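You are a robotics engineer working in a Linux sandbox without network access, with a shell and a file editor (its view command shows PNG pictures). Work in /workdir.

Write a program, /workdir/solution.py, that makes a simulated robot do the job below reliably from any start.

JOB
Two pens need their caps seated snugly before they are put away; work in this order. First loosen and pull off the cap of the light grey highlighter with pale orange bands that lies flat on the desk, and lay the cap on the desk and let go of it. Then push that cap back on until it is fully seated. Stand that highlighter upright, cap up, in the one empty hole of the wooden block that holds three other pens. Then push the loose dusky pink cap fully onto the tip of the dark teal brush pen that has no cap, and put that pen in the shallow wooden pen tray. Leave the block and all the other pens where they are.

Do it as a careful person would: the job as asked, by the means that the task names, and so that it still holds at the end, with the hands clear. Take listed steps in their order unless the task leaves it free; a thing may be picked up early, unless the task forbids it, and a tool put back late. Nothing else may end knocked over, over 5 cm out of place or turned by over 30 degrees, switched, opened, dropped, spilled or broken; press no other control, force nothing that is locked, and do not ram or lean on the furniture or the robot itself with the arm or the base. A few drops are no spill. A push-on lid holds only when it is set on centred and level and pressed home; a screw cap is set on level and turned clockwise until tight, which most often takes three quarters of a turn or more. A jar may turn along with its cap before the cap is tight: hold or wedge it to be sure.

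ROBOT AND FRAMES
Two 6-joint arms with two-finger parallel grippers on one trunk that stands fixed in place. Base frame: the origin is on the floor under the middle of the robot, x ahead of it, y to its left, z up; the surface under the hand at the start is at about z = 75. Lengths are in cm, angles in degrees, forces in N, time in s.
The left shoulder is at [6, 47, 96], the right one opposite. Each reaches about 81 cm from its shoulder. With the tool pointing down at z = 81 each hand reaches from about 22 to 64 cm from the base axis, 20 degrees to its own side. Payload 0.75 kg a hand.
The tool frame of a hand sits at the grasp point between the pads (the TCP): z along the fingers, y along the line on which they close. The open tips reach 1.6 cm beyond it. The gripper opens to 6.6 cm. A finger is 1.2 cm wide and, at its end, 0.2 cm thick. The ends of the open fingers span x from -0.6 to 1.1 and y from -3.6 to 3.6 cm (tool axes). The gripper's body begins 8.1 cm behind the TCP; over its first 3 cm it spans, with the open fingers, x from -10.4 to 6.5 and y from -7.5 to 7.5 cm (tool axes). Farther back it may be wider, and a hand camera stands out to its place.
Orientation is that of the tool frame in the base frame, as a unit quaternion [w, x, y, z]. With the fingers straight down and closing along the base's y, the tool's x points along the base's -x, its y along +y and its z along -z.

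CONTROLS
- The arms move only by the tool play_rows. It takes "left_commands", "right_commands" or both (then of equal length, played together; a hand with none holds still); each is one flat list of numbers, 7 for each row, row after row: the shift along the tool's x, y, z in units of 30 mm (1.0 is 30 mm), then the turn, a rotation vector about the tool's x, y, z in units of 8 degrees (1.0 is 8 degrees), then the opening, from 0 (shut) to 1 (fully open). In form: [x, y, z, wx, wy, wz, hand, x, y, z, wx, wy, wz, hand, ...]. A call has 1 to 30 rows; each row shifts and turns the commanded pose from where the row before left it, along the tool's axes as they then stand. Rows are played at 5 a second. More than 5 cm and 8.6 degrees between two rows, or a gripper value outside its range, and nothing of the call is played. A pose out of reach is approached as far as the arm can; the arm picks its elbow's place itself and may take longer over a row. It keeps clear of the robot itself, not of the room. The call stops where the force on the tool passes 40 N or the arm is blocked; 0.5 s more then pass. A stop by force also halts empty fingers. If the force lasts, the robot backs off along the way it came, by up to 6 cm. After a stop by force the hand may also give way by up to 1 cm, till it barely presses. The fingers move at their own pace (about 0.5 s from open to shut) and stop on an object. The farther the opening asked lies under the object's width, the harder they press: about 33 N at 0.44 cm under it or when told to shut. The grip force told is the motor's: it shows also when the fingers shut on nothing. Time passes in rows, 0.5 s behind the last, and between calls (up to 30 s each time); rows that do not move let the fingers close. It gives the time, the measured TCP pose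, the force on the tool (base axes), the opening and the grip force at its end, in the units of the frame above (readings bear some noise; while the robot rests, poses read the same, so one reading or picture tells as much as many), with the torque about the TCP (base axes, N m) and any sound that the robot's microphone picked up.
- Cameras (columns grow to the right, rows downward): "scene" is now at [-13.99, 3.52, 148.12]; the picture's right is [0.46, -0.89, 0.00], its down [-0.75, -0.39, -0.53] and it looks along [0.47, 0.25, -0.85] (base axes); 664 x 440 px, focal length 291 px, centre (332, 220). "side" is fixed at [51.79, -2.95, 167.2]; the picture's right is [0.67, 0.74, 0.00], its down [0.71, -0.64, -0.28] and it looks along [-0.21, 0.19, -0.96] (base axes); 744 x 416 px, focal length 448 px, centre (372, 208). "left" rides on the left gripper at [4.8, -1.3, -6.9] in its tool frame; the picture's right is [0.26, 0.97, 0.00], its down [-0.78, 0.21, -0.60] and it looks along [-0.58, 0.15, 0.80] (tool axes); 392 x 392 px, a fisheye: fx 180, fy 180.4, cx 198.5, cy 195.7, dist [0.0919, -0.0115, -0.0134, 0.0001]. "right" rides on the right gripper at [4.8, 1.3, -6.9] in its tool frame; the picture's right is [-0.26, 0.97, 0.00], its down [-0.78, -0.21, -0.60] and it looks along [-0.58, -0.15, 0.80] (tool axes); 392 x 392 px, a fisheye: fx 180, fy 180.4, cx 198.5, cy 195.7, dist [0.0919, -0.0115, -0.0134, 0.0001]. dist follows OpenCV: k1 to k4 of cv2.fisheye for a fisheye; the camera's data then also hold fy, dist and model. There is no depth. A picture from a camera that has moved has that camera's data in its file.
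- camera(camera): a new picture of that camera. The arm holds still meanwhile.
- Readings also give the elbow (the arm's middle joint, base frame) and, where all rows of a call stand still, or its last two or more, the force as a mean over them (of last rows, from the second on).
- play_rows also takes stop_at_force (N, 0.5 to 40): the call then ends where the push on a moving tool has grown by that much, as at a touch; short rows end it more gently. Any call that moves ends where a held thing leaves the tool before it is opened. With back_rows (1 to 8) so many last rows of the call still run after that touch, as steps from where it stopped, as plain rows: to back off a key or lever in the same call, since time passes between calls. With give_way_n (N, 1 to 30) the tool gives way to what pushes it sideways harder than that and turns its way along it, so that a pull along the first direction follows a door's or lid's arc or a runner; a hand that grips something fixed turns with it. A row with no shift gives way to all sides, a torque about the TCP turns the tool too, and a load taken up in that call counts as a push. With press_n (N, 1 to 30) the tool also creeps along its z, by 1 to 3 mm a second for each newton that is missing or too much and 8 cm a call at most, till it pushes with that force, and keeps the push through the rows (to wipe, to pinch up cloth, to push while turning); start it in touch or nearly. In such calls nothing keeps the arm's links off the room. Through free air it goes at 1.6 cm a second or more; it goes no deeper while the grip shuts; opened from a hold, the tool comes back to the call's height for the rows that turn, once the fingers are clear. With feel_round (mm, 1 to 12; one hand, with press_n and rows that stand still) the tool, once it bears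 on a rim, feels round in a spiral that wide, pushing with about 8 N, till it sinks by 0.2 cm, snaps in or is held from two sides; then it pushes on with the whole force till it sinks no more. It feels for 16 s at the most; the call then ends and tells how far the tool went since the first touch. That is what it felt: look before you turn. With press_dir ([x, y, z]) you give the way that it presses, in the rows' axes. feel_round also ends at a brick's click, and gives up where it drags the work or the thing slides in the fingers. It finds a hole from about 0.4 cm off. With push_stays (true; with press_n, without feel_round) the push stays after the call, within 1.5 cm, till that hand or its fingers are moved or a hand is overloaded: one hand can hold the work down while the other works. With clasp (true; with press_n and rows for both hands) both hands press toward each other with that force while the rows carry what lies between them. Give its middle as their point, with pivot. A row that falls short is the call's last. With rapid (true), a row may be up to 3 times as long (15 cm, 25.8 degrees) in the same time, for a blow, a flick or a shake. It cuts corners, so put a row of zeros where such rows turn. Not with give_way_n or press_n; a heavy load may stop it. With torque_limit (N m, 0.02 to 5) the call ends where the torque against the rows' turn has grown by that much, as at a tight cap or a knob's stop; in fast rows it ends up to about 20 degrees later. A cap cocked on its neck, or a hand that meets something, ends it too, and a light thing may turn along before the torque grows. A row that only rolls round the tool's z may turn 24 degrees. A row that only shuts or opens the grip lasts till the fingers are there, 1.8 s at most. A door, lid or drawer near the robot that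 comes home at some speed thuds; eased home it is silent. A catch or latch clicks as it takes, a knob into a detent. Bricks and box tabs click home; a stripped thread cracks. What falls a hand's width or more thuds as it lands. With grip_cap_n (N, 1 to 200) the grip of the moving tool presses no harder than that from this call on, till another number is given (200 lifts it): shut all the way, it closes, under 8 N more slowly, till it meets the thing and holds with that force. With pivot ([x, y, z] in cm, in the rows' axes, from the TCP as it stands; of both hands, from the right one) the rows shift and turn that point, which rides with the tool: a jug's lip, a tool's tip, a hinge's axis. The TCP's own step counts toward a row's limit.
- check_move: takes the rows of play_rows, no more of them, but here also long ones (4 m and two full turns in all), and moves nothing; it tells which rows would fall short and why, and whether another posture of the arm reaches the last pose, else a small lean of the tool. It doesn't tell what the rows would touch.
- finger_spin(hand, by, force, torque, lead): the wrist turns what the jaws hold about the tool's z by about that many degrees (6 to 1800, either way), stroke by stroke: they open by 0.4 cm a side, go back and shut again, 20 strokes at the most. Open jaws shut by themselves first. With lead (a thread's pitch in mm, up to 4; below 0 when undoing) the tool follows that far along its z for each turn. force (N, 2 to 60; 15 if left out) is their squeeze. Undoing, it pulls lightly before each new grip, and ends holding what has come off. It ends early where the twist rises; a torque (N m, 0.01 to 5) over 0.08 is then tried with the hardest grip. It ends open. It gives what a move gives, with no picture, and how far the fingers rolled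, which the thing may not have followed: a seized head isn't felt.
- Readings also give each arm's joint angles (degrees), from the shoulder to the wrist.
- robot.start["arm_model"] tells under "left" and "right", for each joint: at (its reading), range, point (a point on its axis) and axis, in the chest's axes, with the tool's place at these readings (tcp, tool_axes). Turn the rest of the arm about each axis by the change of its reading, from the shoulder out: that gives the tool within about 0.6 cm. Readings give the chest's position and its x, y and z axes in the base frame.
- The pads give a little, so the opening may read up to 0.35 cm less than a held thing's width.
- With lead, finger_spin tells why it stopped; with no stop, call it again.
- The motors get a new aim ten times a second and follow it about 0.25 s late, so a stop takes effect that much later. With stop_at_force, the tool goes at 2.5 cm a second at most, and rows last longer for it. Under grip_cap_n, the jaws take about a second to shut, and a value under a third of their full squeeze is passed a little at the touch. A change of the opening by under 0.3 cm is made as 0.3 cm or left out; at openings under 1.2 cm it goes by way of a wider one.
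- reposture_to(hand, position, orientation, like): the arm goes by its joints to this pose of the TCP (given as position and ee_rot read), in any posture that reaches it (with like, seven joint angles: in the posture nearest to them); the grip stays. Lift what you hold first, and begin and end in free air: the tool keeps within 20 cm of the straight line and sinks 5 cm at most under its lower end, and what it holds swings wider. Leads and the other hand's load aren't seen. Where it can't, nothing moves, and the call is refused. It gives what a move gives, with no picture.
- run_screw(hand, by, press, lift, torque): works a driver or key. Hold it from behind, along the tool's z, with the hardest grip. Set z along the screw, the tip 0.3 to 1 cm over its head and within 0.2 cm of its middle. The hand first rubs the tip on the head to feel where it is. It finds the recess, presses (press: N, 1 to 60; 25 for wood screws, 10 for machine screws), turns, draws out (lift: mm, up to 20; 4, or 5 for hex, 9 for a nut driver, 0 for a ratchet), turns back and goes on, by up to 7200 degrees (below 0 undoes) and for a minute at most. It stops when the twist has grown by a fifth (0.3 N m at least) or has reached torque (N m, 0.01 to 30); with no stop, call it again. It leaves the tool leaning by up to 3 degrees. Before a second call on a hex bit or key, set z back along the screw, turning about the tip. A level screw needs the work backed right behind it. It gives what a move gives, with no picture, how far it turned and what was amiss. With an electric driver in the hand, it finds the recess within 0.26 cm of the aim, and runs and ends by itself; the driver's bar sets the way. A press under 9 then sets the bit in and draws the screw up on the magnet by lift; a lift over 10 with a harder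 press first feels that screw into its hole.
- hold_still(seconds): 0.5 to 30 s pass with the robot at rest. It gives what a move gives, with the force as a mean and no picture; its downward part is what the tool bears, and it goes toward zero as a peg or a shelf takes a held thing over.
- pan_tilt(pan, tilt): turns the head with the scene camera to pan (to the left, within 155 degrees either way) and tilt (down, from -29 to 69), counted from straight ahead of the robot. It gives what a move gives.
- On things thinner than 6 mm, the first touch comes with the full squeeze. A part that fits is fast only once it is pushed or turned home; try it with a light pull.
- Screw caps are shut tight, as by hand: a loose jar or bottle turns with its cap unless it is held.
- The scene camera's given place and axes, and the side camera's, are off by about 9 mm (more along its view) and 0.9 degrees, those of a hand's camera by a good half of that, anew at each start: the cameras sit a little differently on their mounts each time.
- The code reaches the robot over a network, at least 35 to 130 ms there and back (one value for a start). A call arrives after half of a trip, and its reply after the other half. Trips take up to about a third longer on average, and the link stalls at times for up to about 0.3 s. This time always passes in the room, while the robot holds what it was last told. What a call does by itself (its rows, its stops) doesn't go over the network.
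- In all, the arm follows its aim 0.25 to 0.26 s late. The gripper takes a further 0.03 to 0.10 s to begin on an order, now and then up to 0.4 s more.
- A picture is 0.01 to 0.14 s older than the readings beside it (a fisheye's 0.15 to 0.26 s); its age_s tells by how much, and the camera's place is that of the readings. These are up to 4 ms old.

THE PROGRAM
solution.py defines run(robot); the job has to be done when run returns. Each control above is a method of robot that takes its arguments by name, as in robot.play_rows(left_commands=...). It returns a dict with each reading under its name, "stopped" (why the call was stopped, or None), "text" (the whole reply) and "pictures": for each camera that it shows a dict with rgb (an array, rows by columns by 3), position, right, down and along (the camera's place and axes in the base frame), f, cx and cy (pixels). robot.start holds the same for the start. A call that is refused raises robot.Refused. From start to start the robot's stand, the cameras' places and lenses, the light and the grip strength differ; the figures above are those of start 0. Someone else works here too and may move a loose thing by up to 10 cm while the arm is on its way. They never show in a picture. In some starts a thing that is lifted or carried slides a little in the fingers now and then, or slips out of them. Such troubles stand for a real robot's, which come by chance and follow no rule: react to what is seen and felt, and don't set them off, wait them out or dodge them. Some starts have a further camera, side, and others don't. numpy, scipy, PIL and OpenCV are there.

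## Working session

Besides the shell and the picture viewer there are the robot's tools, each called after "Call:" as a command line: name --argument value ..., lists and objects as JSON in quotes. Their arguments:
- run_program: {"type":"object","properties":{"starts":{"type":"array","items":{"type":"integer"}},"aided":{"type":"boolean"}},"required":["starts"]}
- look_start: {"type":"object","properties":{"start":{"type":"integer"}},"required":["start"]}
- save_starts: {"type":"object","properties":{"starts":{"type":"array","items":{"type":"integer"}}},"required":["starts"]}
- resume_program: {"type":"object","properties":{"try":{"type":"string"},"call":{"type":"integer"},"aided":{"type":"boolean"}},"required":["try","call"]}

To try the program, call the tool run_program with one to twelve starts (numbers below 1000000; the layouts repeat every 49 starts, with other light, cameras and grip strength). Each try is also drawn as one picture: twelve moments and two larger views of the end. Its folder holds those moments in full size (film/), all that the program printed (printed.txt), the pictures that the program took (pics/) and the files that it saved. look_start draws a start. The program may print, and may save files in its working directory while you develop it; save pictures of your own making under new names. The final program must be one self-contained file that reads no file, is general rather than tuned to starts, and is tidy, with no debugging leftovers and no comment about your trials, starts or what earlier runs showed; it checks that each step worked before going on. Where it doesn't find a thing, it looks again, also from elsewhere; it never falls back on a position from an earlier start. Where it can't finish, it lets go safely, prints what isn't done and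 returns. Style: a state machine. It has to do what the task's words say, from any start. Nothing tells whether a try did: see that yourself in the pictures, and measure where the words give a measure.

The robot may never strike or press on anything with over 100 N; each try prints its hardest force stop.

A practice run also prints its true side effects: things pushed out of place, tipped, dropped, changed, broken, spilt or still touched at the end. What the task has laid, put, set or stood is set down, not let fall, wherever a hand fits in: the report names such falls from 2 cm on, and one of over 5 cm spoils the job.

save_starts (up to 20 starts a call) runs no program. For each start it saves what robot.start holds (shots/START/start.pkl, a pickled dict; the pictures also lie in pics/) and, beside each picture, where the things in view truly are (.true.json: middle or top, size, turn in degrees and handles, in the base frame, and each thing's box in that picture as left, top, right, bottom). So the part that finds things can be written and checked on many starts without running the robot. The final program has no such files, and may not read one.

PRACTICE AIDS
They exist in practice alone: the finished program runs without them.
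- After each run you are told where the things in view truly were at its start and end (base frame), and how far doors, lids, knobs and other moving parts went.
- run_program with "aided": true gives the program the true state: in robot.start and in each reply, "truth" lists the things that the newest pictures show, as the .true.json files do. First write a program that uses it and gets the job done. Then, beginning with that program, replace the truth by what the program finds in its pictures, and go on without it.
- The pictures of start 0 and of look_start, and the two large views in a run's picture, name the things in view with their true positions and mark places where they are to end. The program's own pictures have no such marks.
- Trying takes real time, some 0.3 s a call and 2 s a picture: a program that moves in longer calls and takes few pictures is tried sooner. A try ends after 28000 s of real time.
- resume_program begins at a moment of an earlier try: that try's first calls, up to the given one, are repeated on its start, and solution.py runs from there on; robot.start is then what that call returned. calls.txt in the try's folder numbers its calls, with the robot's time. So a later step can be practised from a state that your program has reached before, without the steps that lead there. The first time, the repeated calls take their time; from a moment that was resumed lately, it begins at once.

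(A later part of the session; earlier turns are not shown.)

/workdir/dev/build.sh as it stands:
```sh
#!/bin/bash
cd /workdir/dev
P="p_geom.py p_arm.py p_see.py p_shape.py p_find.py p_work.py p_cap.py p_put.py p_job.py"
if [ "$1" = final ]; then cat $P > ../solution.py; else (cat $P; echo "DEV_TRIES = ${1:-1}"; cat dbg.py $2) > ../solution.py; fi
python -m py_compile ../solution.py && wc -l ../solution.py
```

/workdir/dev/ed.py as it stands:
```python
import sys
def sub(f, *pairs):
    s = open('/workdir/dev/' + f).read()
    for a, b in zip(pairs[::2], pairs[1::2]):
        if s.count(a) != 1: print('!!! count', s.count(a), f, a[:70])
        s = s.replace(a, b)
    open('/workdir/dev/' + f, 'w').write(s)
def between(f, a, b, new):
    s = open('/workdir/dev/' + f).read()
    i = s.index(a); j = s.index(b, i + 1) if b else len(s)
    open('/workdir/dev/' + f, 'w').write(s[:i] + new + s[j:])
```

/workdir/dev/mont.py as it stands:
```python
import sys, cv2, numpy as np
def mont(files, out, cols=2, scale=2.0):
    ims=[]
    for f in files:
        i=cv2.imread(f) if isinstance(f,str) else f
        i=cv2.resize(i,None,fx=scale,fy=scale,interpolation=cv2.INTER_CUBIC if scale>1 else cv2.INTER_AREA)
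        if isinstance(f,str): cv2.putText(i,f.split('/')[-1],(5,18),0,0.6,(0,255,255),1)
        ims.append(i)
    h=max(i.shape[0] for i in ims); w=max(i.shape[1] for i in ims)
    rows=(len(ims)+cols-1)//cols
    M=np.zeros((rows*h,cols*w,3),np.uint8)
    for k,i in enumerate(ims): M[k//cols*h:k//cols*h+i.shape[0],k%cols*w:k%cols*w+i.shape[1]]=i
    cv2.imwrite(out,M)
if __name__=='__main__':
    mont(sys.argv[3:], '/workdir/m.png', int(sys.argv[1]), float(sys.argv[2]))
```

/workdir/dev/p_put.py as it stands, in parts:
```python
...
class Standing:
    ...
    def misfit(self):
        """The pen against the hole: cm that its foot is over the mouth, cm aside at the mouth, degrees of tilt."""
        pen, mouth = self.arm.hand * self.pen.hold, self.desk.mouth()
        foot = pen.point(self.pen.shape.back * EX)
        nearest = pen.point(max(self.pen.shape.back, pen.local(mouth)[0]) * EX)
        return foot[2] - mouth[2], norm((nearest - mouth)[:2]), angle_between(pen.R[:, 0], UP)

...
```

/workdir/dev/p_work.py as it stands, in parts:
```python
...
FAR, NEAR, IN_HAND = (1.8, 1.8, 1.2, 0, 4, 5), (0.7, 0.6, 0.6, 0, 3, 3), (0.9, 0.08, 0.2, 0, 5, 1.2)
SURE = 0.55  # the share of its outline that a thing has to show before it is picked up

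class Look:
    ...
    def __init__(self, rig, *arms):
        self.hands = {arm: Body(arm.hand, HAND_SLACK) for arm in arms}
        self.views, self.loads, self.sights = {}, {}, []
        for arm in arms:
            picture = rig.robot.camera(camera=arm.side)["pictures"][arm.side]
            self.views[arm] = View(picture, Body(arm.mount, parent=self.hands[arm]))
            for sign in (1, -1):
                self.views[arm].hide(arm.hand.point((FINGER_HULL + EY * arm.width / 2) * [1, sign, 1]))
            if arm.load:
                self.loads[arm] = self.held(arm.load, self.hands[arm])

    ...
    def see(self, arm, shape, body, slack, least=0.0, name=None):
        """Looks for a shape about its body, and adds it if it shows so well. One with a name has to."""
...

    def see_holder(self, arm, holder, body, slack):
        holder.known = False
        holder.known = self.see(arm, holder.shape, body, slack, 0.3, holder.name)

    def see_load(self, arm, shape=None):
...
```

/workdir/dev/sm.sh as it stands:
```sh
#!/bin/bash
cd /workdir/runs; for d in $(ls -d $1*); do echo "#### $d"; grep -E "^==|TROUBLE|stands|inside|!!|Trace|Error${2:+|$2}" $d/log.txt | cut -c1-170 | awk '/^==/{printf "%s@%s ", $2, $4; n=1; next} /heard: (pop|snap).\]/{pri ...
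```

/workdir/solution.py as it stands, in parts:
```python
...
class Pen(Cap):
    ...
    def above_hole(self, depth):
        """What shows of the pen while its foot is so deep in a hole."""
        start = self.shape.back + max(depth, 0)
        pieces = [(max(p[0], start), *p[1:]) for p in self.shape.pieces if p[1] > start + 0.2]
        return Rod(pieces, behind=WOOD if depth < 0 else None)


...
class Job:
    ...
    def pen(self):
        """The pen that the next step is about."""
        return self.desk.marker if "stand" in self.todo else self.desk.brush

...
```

Call:
run_program --starts '[4,6,8,9]' --aided true

```text
start 4: the program ran to its end; ended at 989 s after 456 calls; force stops 0; side effects: none; picture: runs/029_start4/film.png
truly, at the start (base frame, cm): apricot highlighter middle [54.2, -13.0, 75.6], turned -90.0 degrees; marker stand's hole top [52.0, -5.9, 75.4], turned -90.0 degrees; rose brush pen middle [54.0, 13.0, 75.5], turned -90.0 degrees; pen tray top [33.0, 16.0, 75.5], turned -90.0 degrees; blush highlighter cap middle [51.9, -3.3, 87.2], turned 0.0 degrees; sepia fineliner cap middle [51.9, -0.7, 87.2], turned 0.0 degrees; brick brush pen middle [32.5, 14.3, 76.0], turned -90.0 degrees; mist brush pen middle [32.7, 16.3, 76.0], turned -90.0 degrees; cocoa brush pen middle [32.6, 18.4, 76.0], turned -90.0 degrees; black fineliner cap middle [51.9, 1.9, 87.2], turned 0.0 degrees; pen tray middle [33.0, 16.0, 75.8], turned -90.0 degrees; sky brush pen middle [32.5, 20.4, 76.0], turned -90.0 degrees; brick pen cap middle [40.0, 14.3, 76.1], turned -90.0 degrees; mist pen cap middle [40.2, 16.3, 76.1], turned -90.0 degrees; cocoa pen cap middle [40.1, 18.4, 76.1], turned -90.0 degrees; plum brush pen middle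 [32.7, 22.5, 76.0], turned -90.0 degrees
truly, at the end (base frame, cm): apricot highlighter middle [52.0, -5.7, 81.6], turned 33.0 degrees; marker stand's hole top [52.0, -5.8, 75.4], turned -90.0 degrees; rose brush pen middle [33.5, 8.8, 76.1], turned 110.0 degrees; pen tray top [33.0, 16.0, 75.5], turned -90.0 degrees; moss brush pen middle [32.5, 26.6, 76.0], turned -90.0 degrees; eraser middle [25.0, -28.0, 75.6], turned -90.0 degrees; coral brush pen middle [32.6, 24.5, 76.0], turned -90.0 degrees; moss pen cap middle [40.0, 26.6, 76.1], turned -90.0 degrees; plum brush pen middle [32.7, 22.5, 76.0], turned -90.0 degrees; coral pen cap middle [40.1, 24.5, 76.1], turned -90.0 degrees; sky brush pen middle [32.5, 20.4, 76.0], turned -90.0 degrees; plum pen cap middle [40.2, 22.5, 76.1], turned -90.0 degrees; bookmark ribbon middle [51.9, 36.1, 75.1], its own corners [[55.2, 36.6, 75.6], [55.0, 37.4, 75.6], [48.6, 35.6, 75.0], [48.9, 34.8, 75.0]], 100% lying open; cocoa brush pen middle [32.6, 18.4, 76.0], turned -90.0 degrees; sky pen cap middle [40.0, 20.4, 76.1], turned -90.0 degrees; mist brush pen middle [32.7, 16.3, 76.0], turned -90.0 degrees
truly, parts that move: print key slides from 0 (shut) to 2 (open) mm: -0 at the start, -0 to -0 on the way, -0 at the end; label printer's power key slides from 0 (shut) to 2 (open) mm: -0 at the start, -0 to -0 on the way, -0 at the end; cassette flap turns from 0 (shut) to 110 (open) degrees: -0 at the start, -0 to -0 on the way, -0 at the end
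['drop recap highlighter 2', 'drop cap_brush brush 2']
recap: the highlighter slipped out of the fingers
cap_brush: the brush pen slipped out of the fingers

start 6: the program ran to its end; ended at 816 s after 386 calls; force stops 0; side effects: none; picture: runs/029_start6/film.png
truly, at the start (base frame, cm): apricot highlighter middle [54.2, -3.0, 75.6], turned -90.0 degrees; marker stand's hole top [52.0, 4.1, 75.4], turned -90.0 degrees; rose brush pen middle [54.1, 23.0, 75.5], turned -90.0 degrees; pen tray top [33.0, 26.0, 75.5], turned -90.0 degrees; blush highlighter cap middle [51.9, 6.7, 87.2], turned 0.0 degrees; sepia fineliner cap middle [51.9, 9.3, 87.2], turned 0.0 degrees; black fineliner cap middle [51.9, 11.9, 87.2], turned 0.0 degrees; rose pen cap middle [35.6, 7.0, 75.6], turned -90.0 degrees; blush highlighter middle [52.0, 6.7, 81.6], turned 0.0 degrees; coral pen cap middle [40.1, 34.5, 76.1], turned -90.0 degrees; plum pen cap middle [40.2, 32.5, 76.1], turned -90.0 degrees; moss pen cap middle [40.0, 36.6, 76.1], turned -90.0 degrees; sepia fineliner middle [52.0, 9.3, 81.6], turned 0.0 degrees; sky pen cap middle [40.0, 30.4, 76.1], turned -90.0 degrees; cocoa pen cap middle [40.1, 28.4, 76.1], turned -90.0 degrees; mist pen cap middle [40.2, 26.3, 76.1], turned -90.0 degrees
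truly, at the end (base frame, cm): apricot highlighter middle [52.0, 4.0, 81.6], turned -13.0 degrees; marker stand's hole top [51.9, 4.1, 75.4], turned -91.0 degrees; rose brush pen middle [33.7, 18.9, 76.1], turned -70.0 degrees; pen tray top [33.0, 26.0, 75.5], turned -90.0 degrees; moss brush pen middle [32.5, 36.6, 76.0], turned -90.0 degrees; coral brush pen middle [32.6, 34.5, 76.0], turned -90.0 degrees; plum brush pen middle [32.7, 32.5, 76.0], turned -90.0 degrees; sky brush pen middle [32.5, 30.4, 76.0], turned -90.0 degrees; moss pen cap middle [40.0, 36.6, 76.1], turned -90.0 degrees; coral pen cap middle [40.1, 34.5, 76.1], turned -90.0 degrees; cocoa brush pen middle [32.6, 28.4, 76.0], turned -90.0 degrees; plum pen cap middle [40.2, 32.5, 76.1], turned -90.0 degrees; sky pen cap middle [40.0, 30.4, 76.1], turned -90.0 degrees; mist brush pen middle [32.7, 26.3, 76.0], turned -90.0 degrees; cocoa pen cap middle [40.1, 28.4, 76.1], turned -90.0 degrees; pen tray middle [33.0, 26.0, 75.8], turned -90.0 degrees
truly, parts that move: print key slides from 0 (shut) to 2 (open) mm: -0 at the start, -0 to -0 on the way, -0 at the end; label printer's power key slides from 0 (shut) to 2 (open) mm: -0 at the start, -0 to -0 on the way, -0 at the end; cassette flap turns from 0 (shut) to 110 (open) degrees: -0 at the start, -0 to -0 on the way, -0 at the end
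['holders']
stand: the block does not show where it should be

start 8: the program ran to its end; ended at 719 s after 346 calls; force stops 0; side effects: none; picture: runs/029_start8/film.png
truly, at the start (base frame, cm): apricot highlighter middle [54.2, -8.0, 75.6], turned -90.0 degrees; marker stand's hole top [52.0, -0.9, 75.4], turned -90.0 degrees; rose brush pen middle [54.0, 18.0, 75.5], turned -90.0 degrees; pen tray top [33.0, 21.0, 75.5], turned -90.0 degrees; black fineliner cap middle [51.9, 6.9, 87.2], turned 0.0 degrees; brick pen cap middle [40.0, 19.3, 76.1], turned -90.0 degrees; mist pen cap middle [40.2, 21.3, 76.1], turned -90.0 degrees; cocoa pen cap middle [40.1, 23.4, 76.1], turned -90.0 degrees; brick brush pen middle [32.5, 19.3, 76.0], turned -90.0 degrees; mist brush pen middle [32.7, 21.3, 76.0], turned -90.0 degrees; sky pen cap middle [40.0, 25.4, 76.1], turned -90.0 degrees; blush highlighter cap middle [51.9, 1.7, 87.2], turned 0.0 degrees; sepia fineliner cap middle [51.9, 4.3, 87.2], turned 0.0 degrees; pen tray middle [33.0, 21.0, 75.8], turned -90.0 degrees; cocoa brush pen middle [32.6, 23.4, 76.0], turned -90.0 degrees; plum pen cap middle [40.2, 27.5, 76.1], turned -90.0 degrees
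truly, at the end (base frame, cm): apricot highlighter middle [52.2, -1.0, 81.6], turned -20.0 degrees; marker stand's hole top [52.2, -0.9, 75.4], turned -89.0 degrees; rose brush pen middle [33.5, 13.3, 76.1], turned -110.0 degrees; pen tray top [33.0, 21.0, 75.5], turned -90.0 degrees; moss brush pen middle [32.5, 31.6, 76.0], turned -90.0 degrees; coral brush pen middle [32.6, 29.5, 76.0], turned -90.0 degrees; moss pen cap middle [40.0, 31.6, 76.1], turned -90.0 degrees; plum brush pen middle [32.7, 27.5, 76.0], turned -90.0 degrees; coral pen cap middle [40.1, 29.5, 76.1], turned -90.0 degrees; sky brush pen middle [32.5, 25.4, 76.0], turned -90.0 degrees; plum pen cap middle [40.2, 27.5, 76.1], turned -90.0 degrees; cocoa brush pen middle [32.6, 23.4, 76.0], turned -90.0 degrees; sky pen cap middle [40.0, 25.4, 76.1], turned -90.0 degrees; eraser middle [25.0, -23.0, 75.6], turned -90.0 degrees; mist brush pen middle [32.7, 21.3, 76.0], turned -90.0 degrees; cocoa pen cap middle [40.1, 23.4, 76.1], turned -90.0 degrees
truly, parts that move: print key slides from 0 (shut) to 2 (open) mm: -0 at the start, -0 to -0 on the way, -0 at the end; label printer's power key slides from 0 (shut) to 2 (open) mm: -0 at the start, -0 to -0 on the way, -0 at the end; cassette flap turns from 0 (shut) to 110 (open) degrees: -0 at the start, -0 to -0 on the way, -0 at the end
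['move']

start 9: the program ran to its end; ended at 757 s after 368 calls; force stops 0; side effects: none; picture: runs/029_start9/film.png
truly, at the start (base frame, cm): apricot highlighter middle [54.2, -3.0, 75.6], turned -90.0 degrees; marker stand's hole top [52.0, 4.1, 75.4], turned -90.0 degrees; rose brush pen middle [54.1, 23.0, 75.5], turned -90.0 degrees; pen tray top [33.0, 26.0, 75.5], turned -90.0 degrees; sky brush pen middle [32.5, 30.4, 76.0], turned -90.0 degrees; plum brush pen middle [32.7, 32.5, 76.0], turned -90.0 degrees; cocoa brush pen middle [32.6, 28.4, 76.0], turned -90.0 degrees; coral brush pen middle [32.6, 34.5, 76.0], turned -90.0 degrees; sky pen cap middle [40.0, 30.4, 76.1], turned -90.0 degrees; mist brush pen middle [32.7, 26.3, 76.0], turned -90.0 degrees; plum pen cap middle [40.2, 32.5, 76.1], turned -90.0 degrees; cocoa pen cap middle [40.1, 28.4, 76.1], turned -90.0 degrees; moss brush pen middle [32.5, 36.6, 76.0], turned -90.0 degrees; coral pen cap middle [40.1, 34.5, 76.1], turned -90.0 degrees; mist pen cap middle [40.2, 26.3, 76.1], turned -90.0 degrees; brick brush pen middle [32.5, 24.3, 76.0], turned -90.0 degrees
truly, at the end (base frame, cm): apricot highlighter middle [52.3, 3.9, 81.6], turned -48.0 degrees; marker stand's hole top [52.2, 4.0, 75.4], turned -89.0 degrees; rose brush pen middle [33.7, 18.4, 76.1], turned -110.0 degrees; pen tray top [33.0, 26.0, 75.5], turned -90.0 degrees; moss brush pen middle [32.5, 36.6, 76.0], turned -90.0 degrees; coral brush pen middle [32.6, 34.5, 76.0], turned -90.0 degrees; plum brush pen middle [32.7, 32.5, 76.0], turned -90.0 degrees; moss pen cap middle [40.0, 36.6, 76.1], turned -90.0 degrees; sky brush pen middle [32.5, 30.4, 76.0], turned -90.0 degrees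; coral pen cap middle [40.1, 34.5, 76.1], turned -90.0 degrees; cocoa brush pen middle [32.6, 28.4, 76.0], turned -90.0 degrees; plum pen cap middle [40.2, 32.5, 76.1], turned -90.0 degrees; sky pen cap middle [40.0, 30.4, 76.1], turned -90.0 degrees; mist brush pen middle [32.7, 26.3, 76.0], turned -90.0 degrees; cocoa pen cap middle [40.1, 28.4, 76.1], turned -90.0 degrees; pen tray middle [33.0, 26.0, 75.8], turned -90.0 degrees
truly, parts that move: print key slides from 0 (shut) to 2 (open) mm: -0 at the start, -0 to -0 on the way, -0 at the end; label printer's power key slides from 0 (shut) to 2 (open) mm: -0 at the start, -0 to -0 on the way, -0 at the end; cassette flap turns from 0 (shut) to 110 (open) degrees: -0 at the start, -0 to -0 on the way, -0 at the end
['holders', 'drop stand highlighter 1']
stand: the highlighter slipped out of the fingers
```

```bash
cd /workdir/dev; cat > see.py <<'EOF'
import sys,glob,re,collections,numpy as np
D=collections.defaultdict(list)
for r in sys.argv[1:]:
  for f in glob.glob(f'/workdir/runs/{r}*/log.txt'):
    for l in open(f):
        if l.startswith('   SEE'):
            w=l.split(); D[(w[2],w[3],w[4],w[5],w[6])].append(float(w[7]))
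for k in sorted(D):
    v=np.array(D[k]); print(f"{' '.join(k):60s} n {len(v):3d} min {v.min():.2f} p10 {np.percentile(v,10):.2f} med {np.median(v):.2f}", '  <<<' if v.min()<float(k[4])+0.1 else '')
EOF
python see.py 029; ./sm.sh 029 'FAULT' | cut -c1-200
```

```text
cap_brush - brush_pen match 0.55                             n   8 min 0.12 p10 0.59 med 0.90   <<<
cap_brush - pink_cap match 0.55                              n   7 min 0.26 p10 0.64 med 0.91   <<<
cap_brush l - seen 0.3                                       n  33 min 0.44 p10 0.45 med 0.63 
cap_brush l brush_pen held 0.25                              n  42 min 0.57 p10 0.61 med 0.72 
cap_brush l brush_pen seen 0.45                              n  10 min 0.80 p10 0.82 med 0.92 
cap_brush r brush_pen seen 0.25                              n  37 min 0.47 p10 0.53 med 0.59 
cap_brush r pink_cap held 0.25                               n  42 min 0.54 p10 0.58 med 0.74 
cap_brush r pink_cap seen 0.45                               n  10 min 0.85 p10 0.87 med 0.91 
examine - brush_pen match 0.55                               n   1 min 0.83 p10 0.83 med 0.83 
examine - highlighter match 0.55                             n   2 min 0.71 p10 0.72 med 0.77 
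inspect l block seen 0.3                                     n   8 min 0.48 p10 0.49 med 0.51 
lay_cap - highlighter's_cap match 0.55                       n   4 min 0.82 p10 0.84 med 0.88 
put_in_tray l brush_pen held 0.25                            n  12 min 0.52 p10 0.60 med 0.64 
put_in_tray l brush_pen seen 0.45                            n   4 min 0.74 p10 0.75 med 0.77 
put_in_tray l tray seen 0.3                                  n  16 min 0.45 p10 0.51 med 0.62 
recap - highlighter match 0.55                               n   1 min 0.73 p10 0.73 med 0.73 
recap - highlighter's_cap match 0.55                         n   6 min 0.83 p10 0.83 med 0.85 
recap l highlighter seen 0.25                                n  52 min 0.51 p10 0.53 med 0.56 
recap l highlighter's_cap held 0.25                          n  57 min 0.53 p10 0.55 med 0.63 
recap l highlighter's_cap seen 0.45                          n  10 min 0.77 p10 0.77 med 0.82 
recap r - seen 0.3                                           n  48 min 0.44 p10 0.50 med 0.55 
recap r highlighter held 0.25                                n  53 min 0.60 p10 0.66 med 0.70 
recap r highlighter seen 0.45                                n   2 min 0.81 p10 0.81 med 0.82 
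recover - highlighter match 0.55                             n   1 min 0.85 p10 0.85 med 0.85 
recover - highlighter's_cap match 0.55                       n   1 min 0.86 p10 0.86 med 0.86 
recover - pink_cap match 0.55                                n   1 min 0.91 p10 0.91 med 0.91 
stand - highlighter match 0.55                               n   8 min 0.76 p10 0.80 med 0.82 
stand l block seen 0.3                                       n  34 min 0.47 p10 0.49 med 0.58 
stand l highlighter seen 0.25                                n  24 min 0.46 p10 0.50 med 0.55 
stand r - held 0.0                                           n  24 min 0.35 p10 0.35 med 0.39 
stand r block seen 0.3                                       n  24 min 0.33 p10 0.39 med 0.42   <<<
stand r highlighter held 0.25                                n   5 min 0.77 p10 0.80 med 0.86 
stand r highlighter seen 0.45                                n  10 min 0.83 p10 0.84 med 0.93 
uncap - highlighter match 0.55                               n   6 min 0.11 p10 0.42 med 0.80   <<<
uncap l highlighter seen 0.25                                n   4 min 0.64 p10 0.64 med 0.66 
uncap l highlighter seen 0.35                                n  16 min 0.59 p10 0.61 med 0.67 
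uncap l highlighter's_cap held 0.25                          n   4 min 0.69 p10 0.70 med 0.71 
uncap r highlighter held 0.25                                n  24 min 0.59 p10 0.67 med 0.74 
uncap r highlighter seen 0.45                                n   8 min 0.83 p10 0.84 med 0.85 
#### 029_start4
prepare@0 survey@4 uncap@6 pop' lay_cap@56 recap@74 
  !! FAULT drop recap highlighter 2 [ 35.95 -25.69  89.29]
  !! 90 play_rows None ['heard: thud, thud']
  TROUBLE 91 the highlighter slipped out of the fingers
recover@91 clear@108 survey@108 examine@110 clear@113 survey@114 recap@116 snap stand@193 
  stands 232 held 0.03 [-0.02 -0.02 -0.  ]
  stands 265 free 0.6 [0.07 0.12 0.  ]
clear@265 survey@268 cap_brush@270 
  !! FAULT drop cap_brush brush 2 [36.65 -5.38 83.61]
  !! 311 play_rows None ['heard: thud']
  TROUBLE 312 the brush pen slipped out of the fingers
recover@312 clear@335 survey@335 examine@337 clear@339 survey@340 cap_brush@342 snap put_in_tray@424 
  inside True [0.86 0.79] true [33.5, 8.8, 76.1] y110.0 t90
clear@446 survey@447 review@449 inspect@449 
  stands 453 free 0.63 [0.03 0.13 0.01]
  stands 454 free 0.62 [ 0.05  0.1  -0.  ]
clear@454 
#### 029_start6
prepare@0 survey@4 
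  !! FAULT moved block [-3.63  3.74  0.  ]
uncap@6 pop' lay_cap@59 recap@79 snap stand@140 
  stands 177 held 0.08 [ 0.13  0.05 -0.06]
  TROUBLE 181 the block does not show where it should be
recover@181 clear@203 survey@203 
  !! FAULT moved tray [-1.95 -6.71  0.  ]
stand@205 
  stands 222 held 0.03 [-0.13  0.05  0.02]
  stands 243 free 0.6 [ 0.13 -0.12  0.04]
clear@243 survey@246 cap_brush@248 snap put_in_tray@354 
  inside True [0.7  0.85] true [33.7, 18.9, 76.1] y-70.0 t90
clear@376 survey@377 review@379 inspect@379 
  stands 383 free 0.61 [ 0.4  -0.24  0.03]
  stands 384 free 0.61 [ 0.26 -0.14 -0.01]
clear@384 
#### 029_start8
prepare@0 survey@4 
  !! FAULT moved highlighter [-5.63 -6.54  0.  ]
uncap@6 pop' lay_cap@60 recap@78 snap stand@167 
  stands 205 held 0.08 [ 0.39  0.2  -0.17]
  stands 226 free 0.59 [ 0.04  0.04 -0.  ]
clear@226 survey@229 
  !! FAULT moved brush pen [-4.   -4.89  0.  ]
  !! FAULT moved pink cap [-7.53 -0.2   0.  ]
cap_brush@231 snap put_in_tray@314 
  inside True [0.85 0.72] true [33.5, 13.3, 76.1] y-110.0 t90
clear@336 survey@337 review@339 inspect@339 
  stands 343 free 0.57 [ 0.08  0.05 -0.02]
  stands 344 free 0.57 [ 0.13  0.02 -0.03]
clear@344 
#### 029_start9
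prepare@0 survey@5 
  !! FAULT moved block [-2.12  3.91  0.  ]
uncap@7 pop' lay_cap@60 recap@78 snap stand@185 
  !! FAULT drop stand highlighter 1 [ 35.27 -11.57  79.54]
  TROUBLE 192 the highlighter slipped out of the fingers
recover@192 clear@196 survey@196 
  !! FAULT moved tray [6.02 4.84 0.  ]
examine@198 clear@201 survey@202 stand@204 
  stands 225 held 0.05 [ 0.18 -0.1  -0.02]
  stands 250 free 0.64 [ 0.06 -0.03  0.01]
clear@250 survey@254 cap_brush@256 
  TROUBLE 292 the left arm cannot reach that far
  TROUBLE 292 the left arm cannot reach that far
snap put_in_tray@337 
  inside True [0.75 0.81] true [33.7, 18.4, 76.1] y-110.0 t90
clear@358 survey@359 review@361 inspect@361 
  stands 365 free 0.62 [ 0.07 -0.07  0.04]
  stands 366 free 0.62 [ 0.04 -0.09  0.01]
clear@366 
```

```bash
cd /workdir/runs; grep -H "SEE.* r block" 029*/log.txt | awk '{print $1,$3,$NF}' | tr '\n' ';'; cd 029_start8; L=$(grep "SEE.* r block" log.txt | awk '{print $2}' | sed -n '1p;2p;$p'); F=""; for n in $L; do F="$F look_${n}_r.jpg"; done; for n in $L; do F="$F look_${n}_l.jpg"; done; python ../../dev/mont.py 3 0.6 $F
```

```text
029_start4/log.txt: 236 0.42;029_start4/log.txt: 240 0.45;029_start4/log.txt: 244 0.55;029_start4/log.txt: 248 0.54;029_start4/log.txt: 252 0.53;029_start4/log.txt: 255 0.39;029_start4/log.txt: 258 0.35;029_start4/log.txt: 261 0.33;029_start6/log.txt: 226 0.56;029_start6/log.txt: 230 0.57;029_start6/log.txt: 233 0.44;029_start6/log.txt: 236 0.40;029_start6/log.txt: 239 0.41;029_start8/log.txt: 209 0.55;029_start8/log.txt: 213 0.53;029_start8/log.txt: 216 0.42;029_start8/log.txt: 219 0.42;029_start8/log.txt: 222 0.42;029_start9/log.txt: 229 0.42;029_start9/log.txt: 233 0.51;029_start9/log.txt: 237 0.54;029_start9/log.txt: 240 0.42;029_start9/log.txt: 243 0.42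;029_start9/log.txt: 246 0.43;
```

View /workdir/m.png

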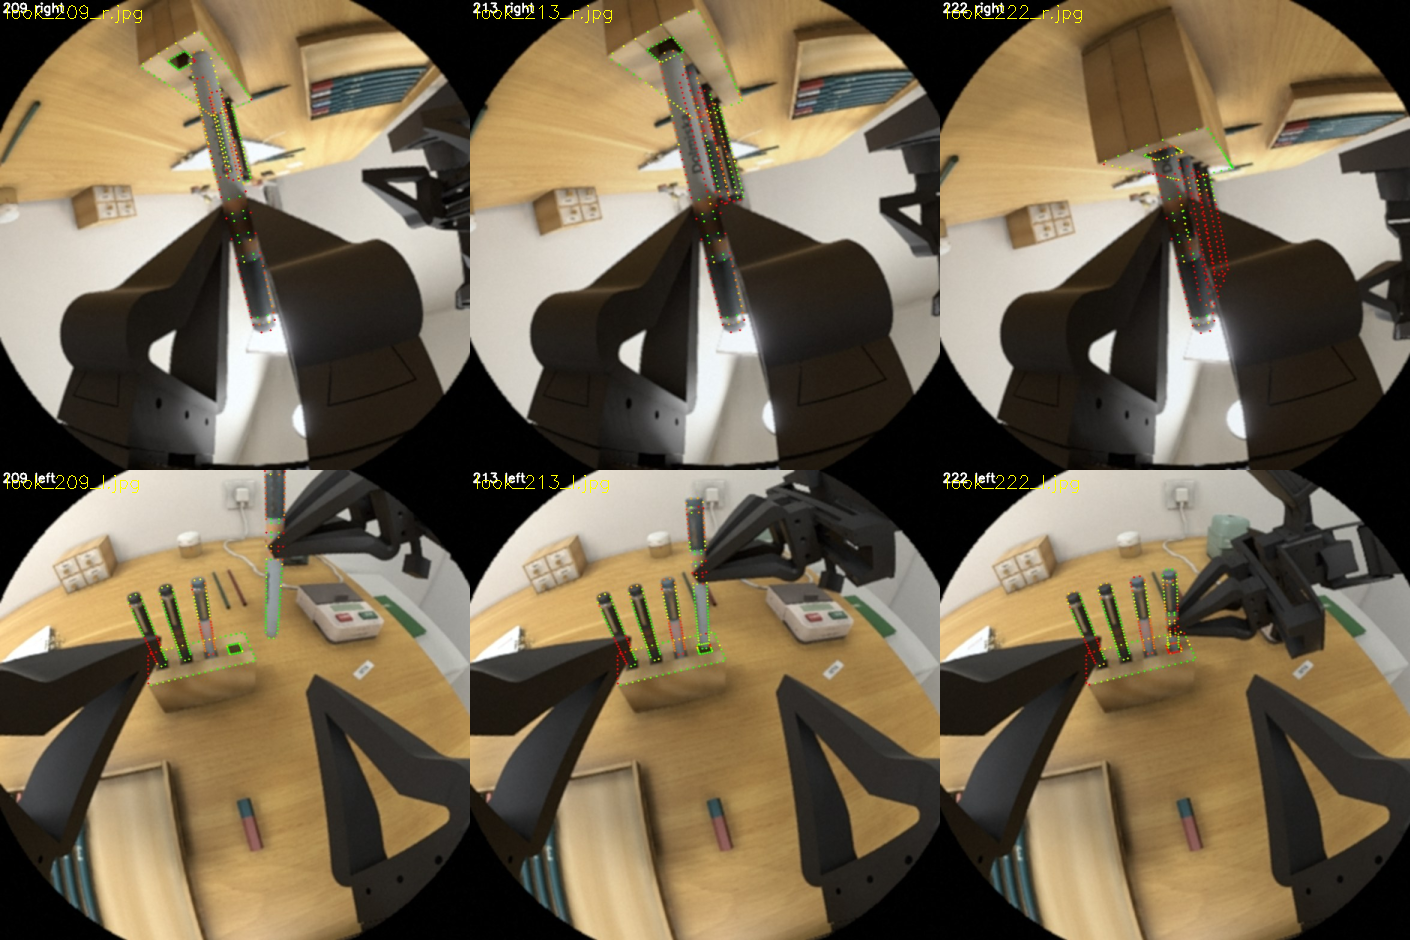

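```bash
cd /workdir/dev; cat > /tmp/e.py <<'EOF'
from ed import *
sub('p_work.py',
'''SURE = 0.55''','''SURE = 0.6''',
'''    def see_holder(self, arm, holder, body, slack):
        holder.known = False
        holder.known = self.see(arm, holder.shape, body, slack, 0.3, holder.name)
''','''    def see_holder(self, arm, holder, body, slack, least=0.3):
        holder.known = False
        holder.known = self.see(arm, holder.shape, body, slack, least, holder.name)
''')
sub('p_put.py',
'''        for arm in arms:
            look.see_holder(arm, block, body, slack)
        if self.arm in arms:
            showing = self.pen.above_hole(-self.misfit()[0])
''','''        look.see_holder(self.watcher, block, body, slack)
        if self.arm in arms:
            depth = -self.misfit()[0]
            showing = self.pen.above_hole(depth)
            look.see_holder(self.arm, block, body, slack, 0.15 if depth > 0 else 0.3)
''')
EOF
PYTHONPATH=. python /tmp/e.py; ./build.sh 6; python -m pyflakes ../solution.py 2>&1 | head; cat it.sh
```

```text
2012 ../solution.py
python3.13: No module named pyflakes
cd /workdir/runs; for d in $1*; do echo "## $d"; awk '/^==/{if(s)print s; s=""} /meeting/{gsub(/[][]/," "); s=s sprintf("(%d,%d,%d) ",$2,$3,$6)} /snap/{s=s "SNAP "} /MISFIT/{gsub(/[][]/," "); s=s sprintf("%.1f/%.2f/%.0f%s ",$2,$3,$4,$5==1?"":"*")} /HOLE/{gsub(/[][]/," "); if($5!="None")s=s sprintf("h%.1f/%.2f/%.0f ",$5,$6,$7)}' $d/log.txt; done
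```

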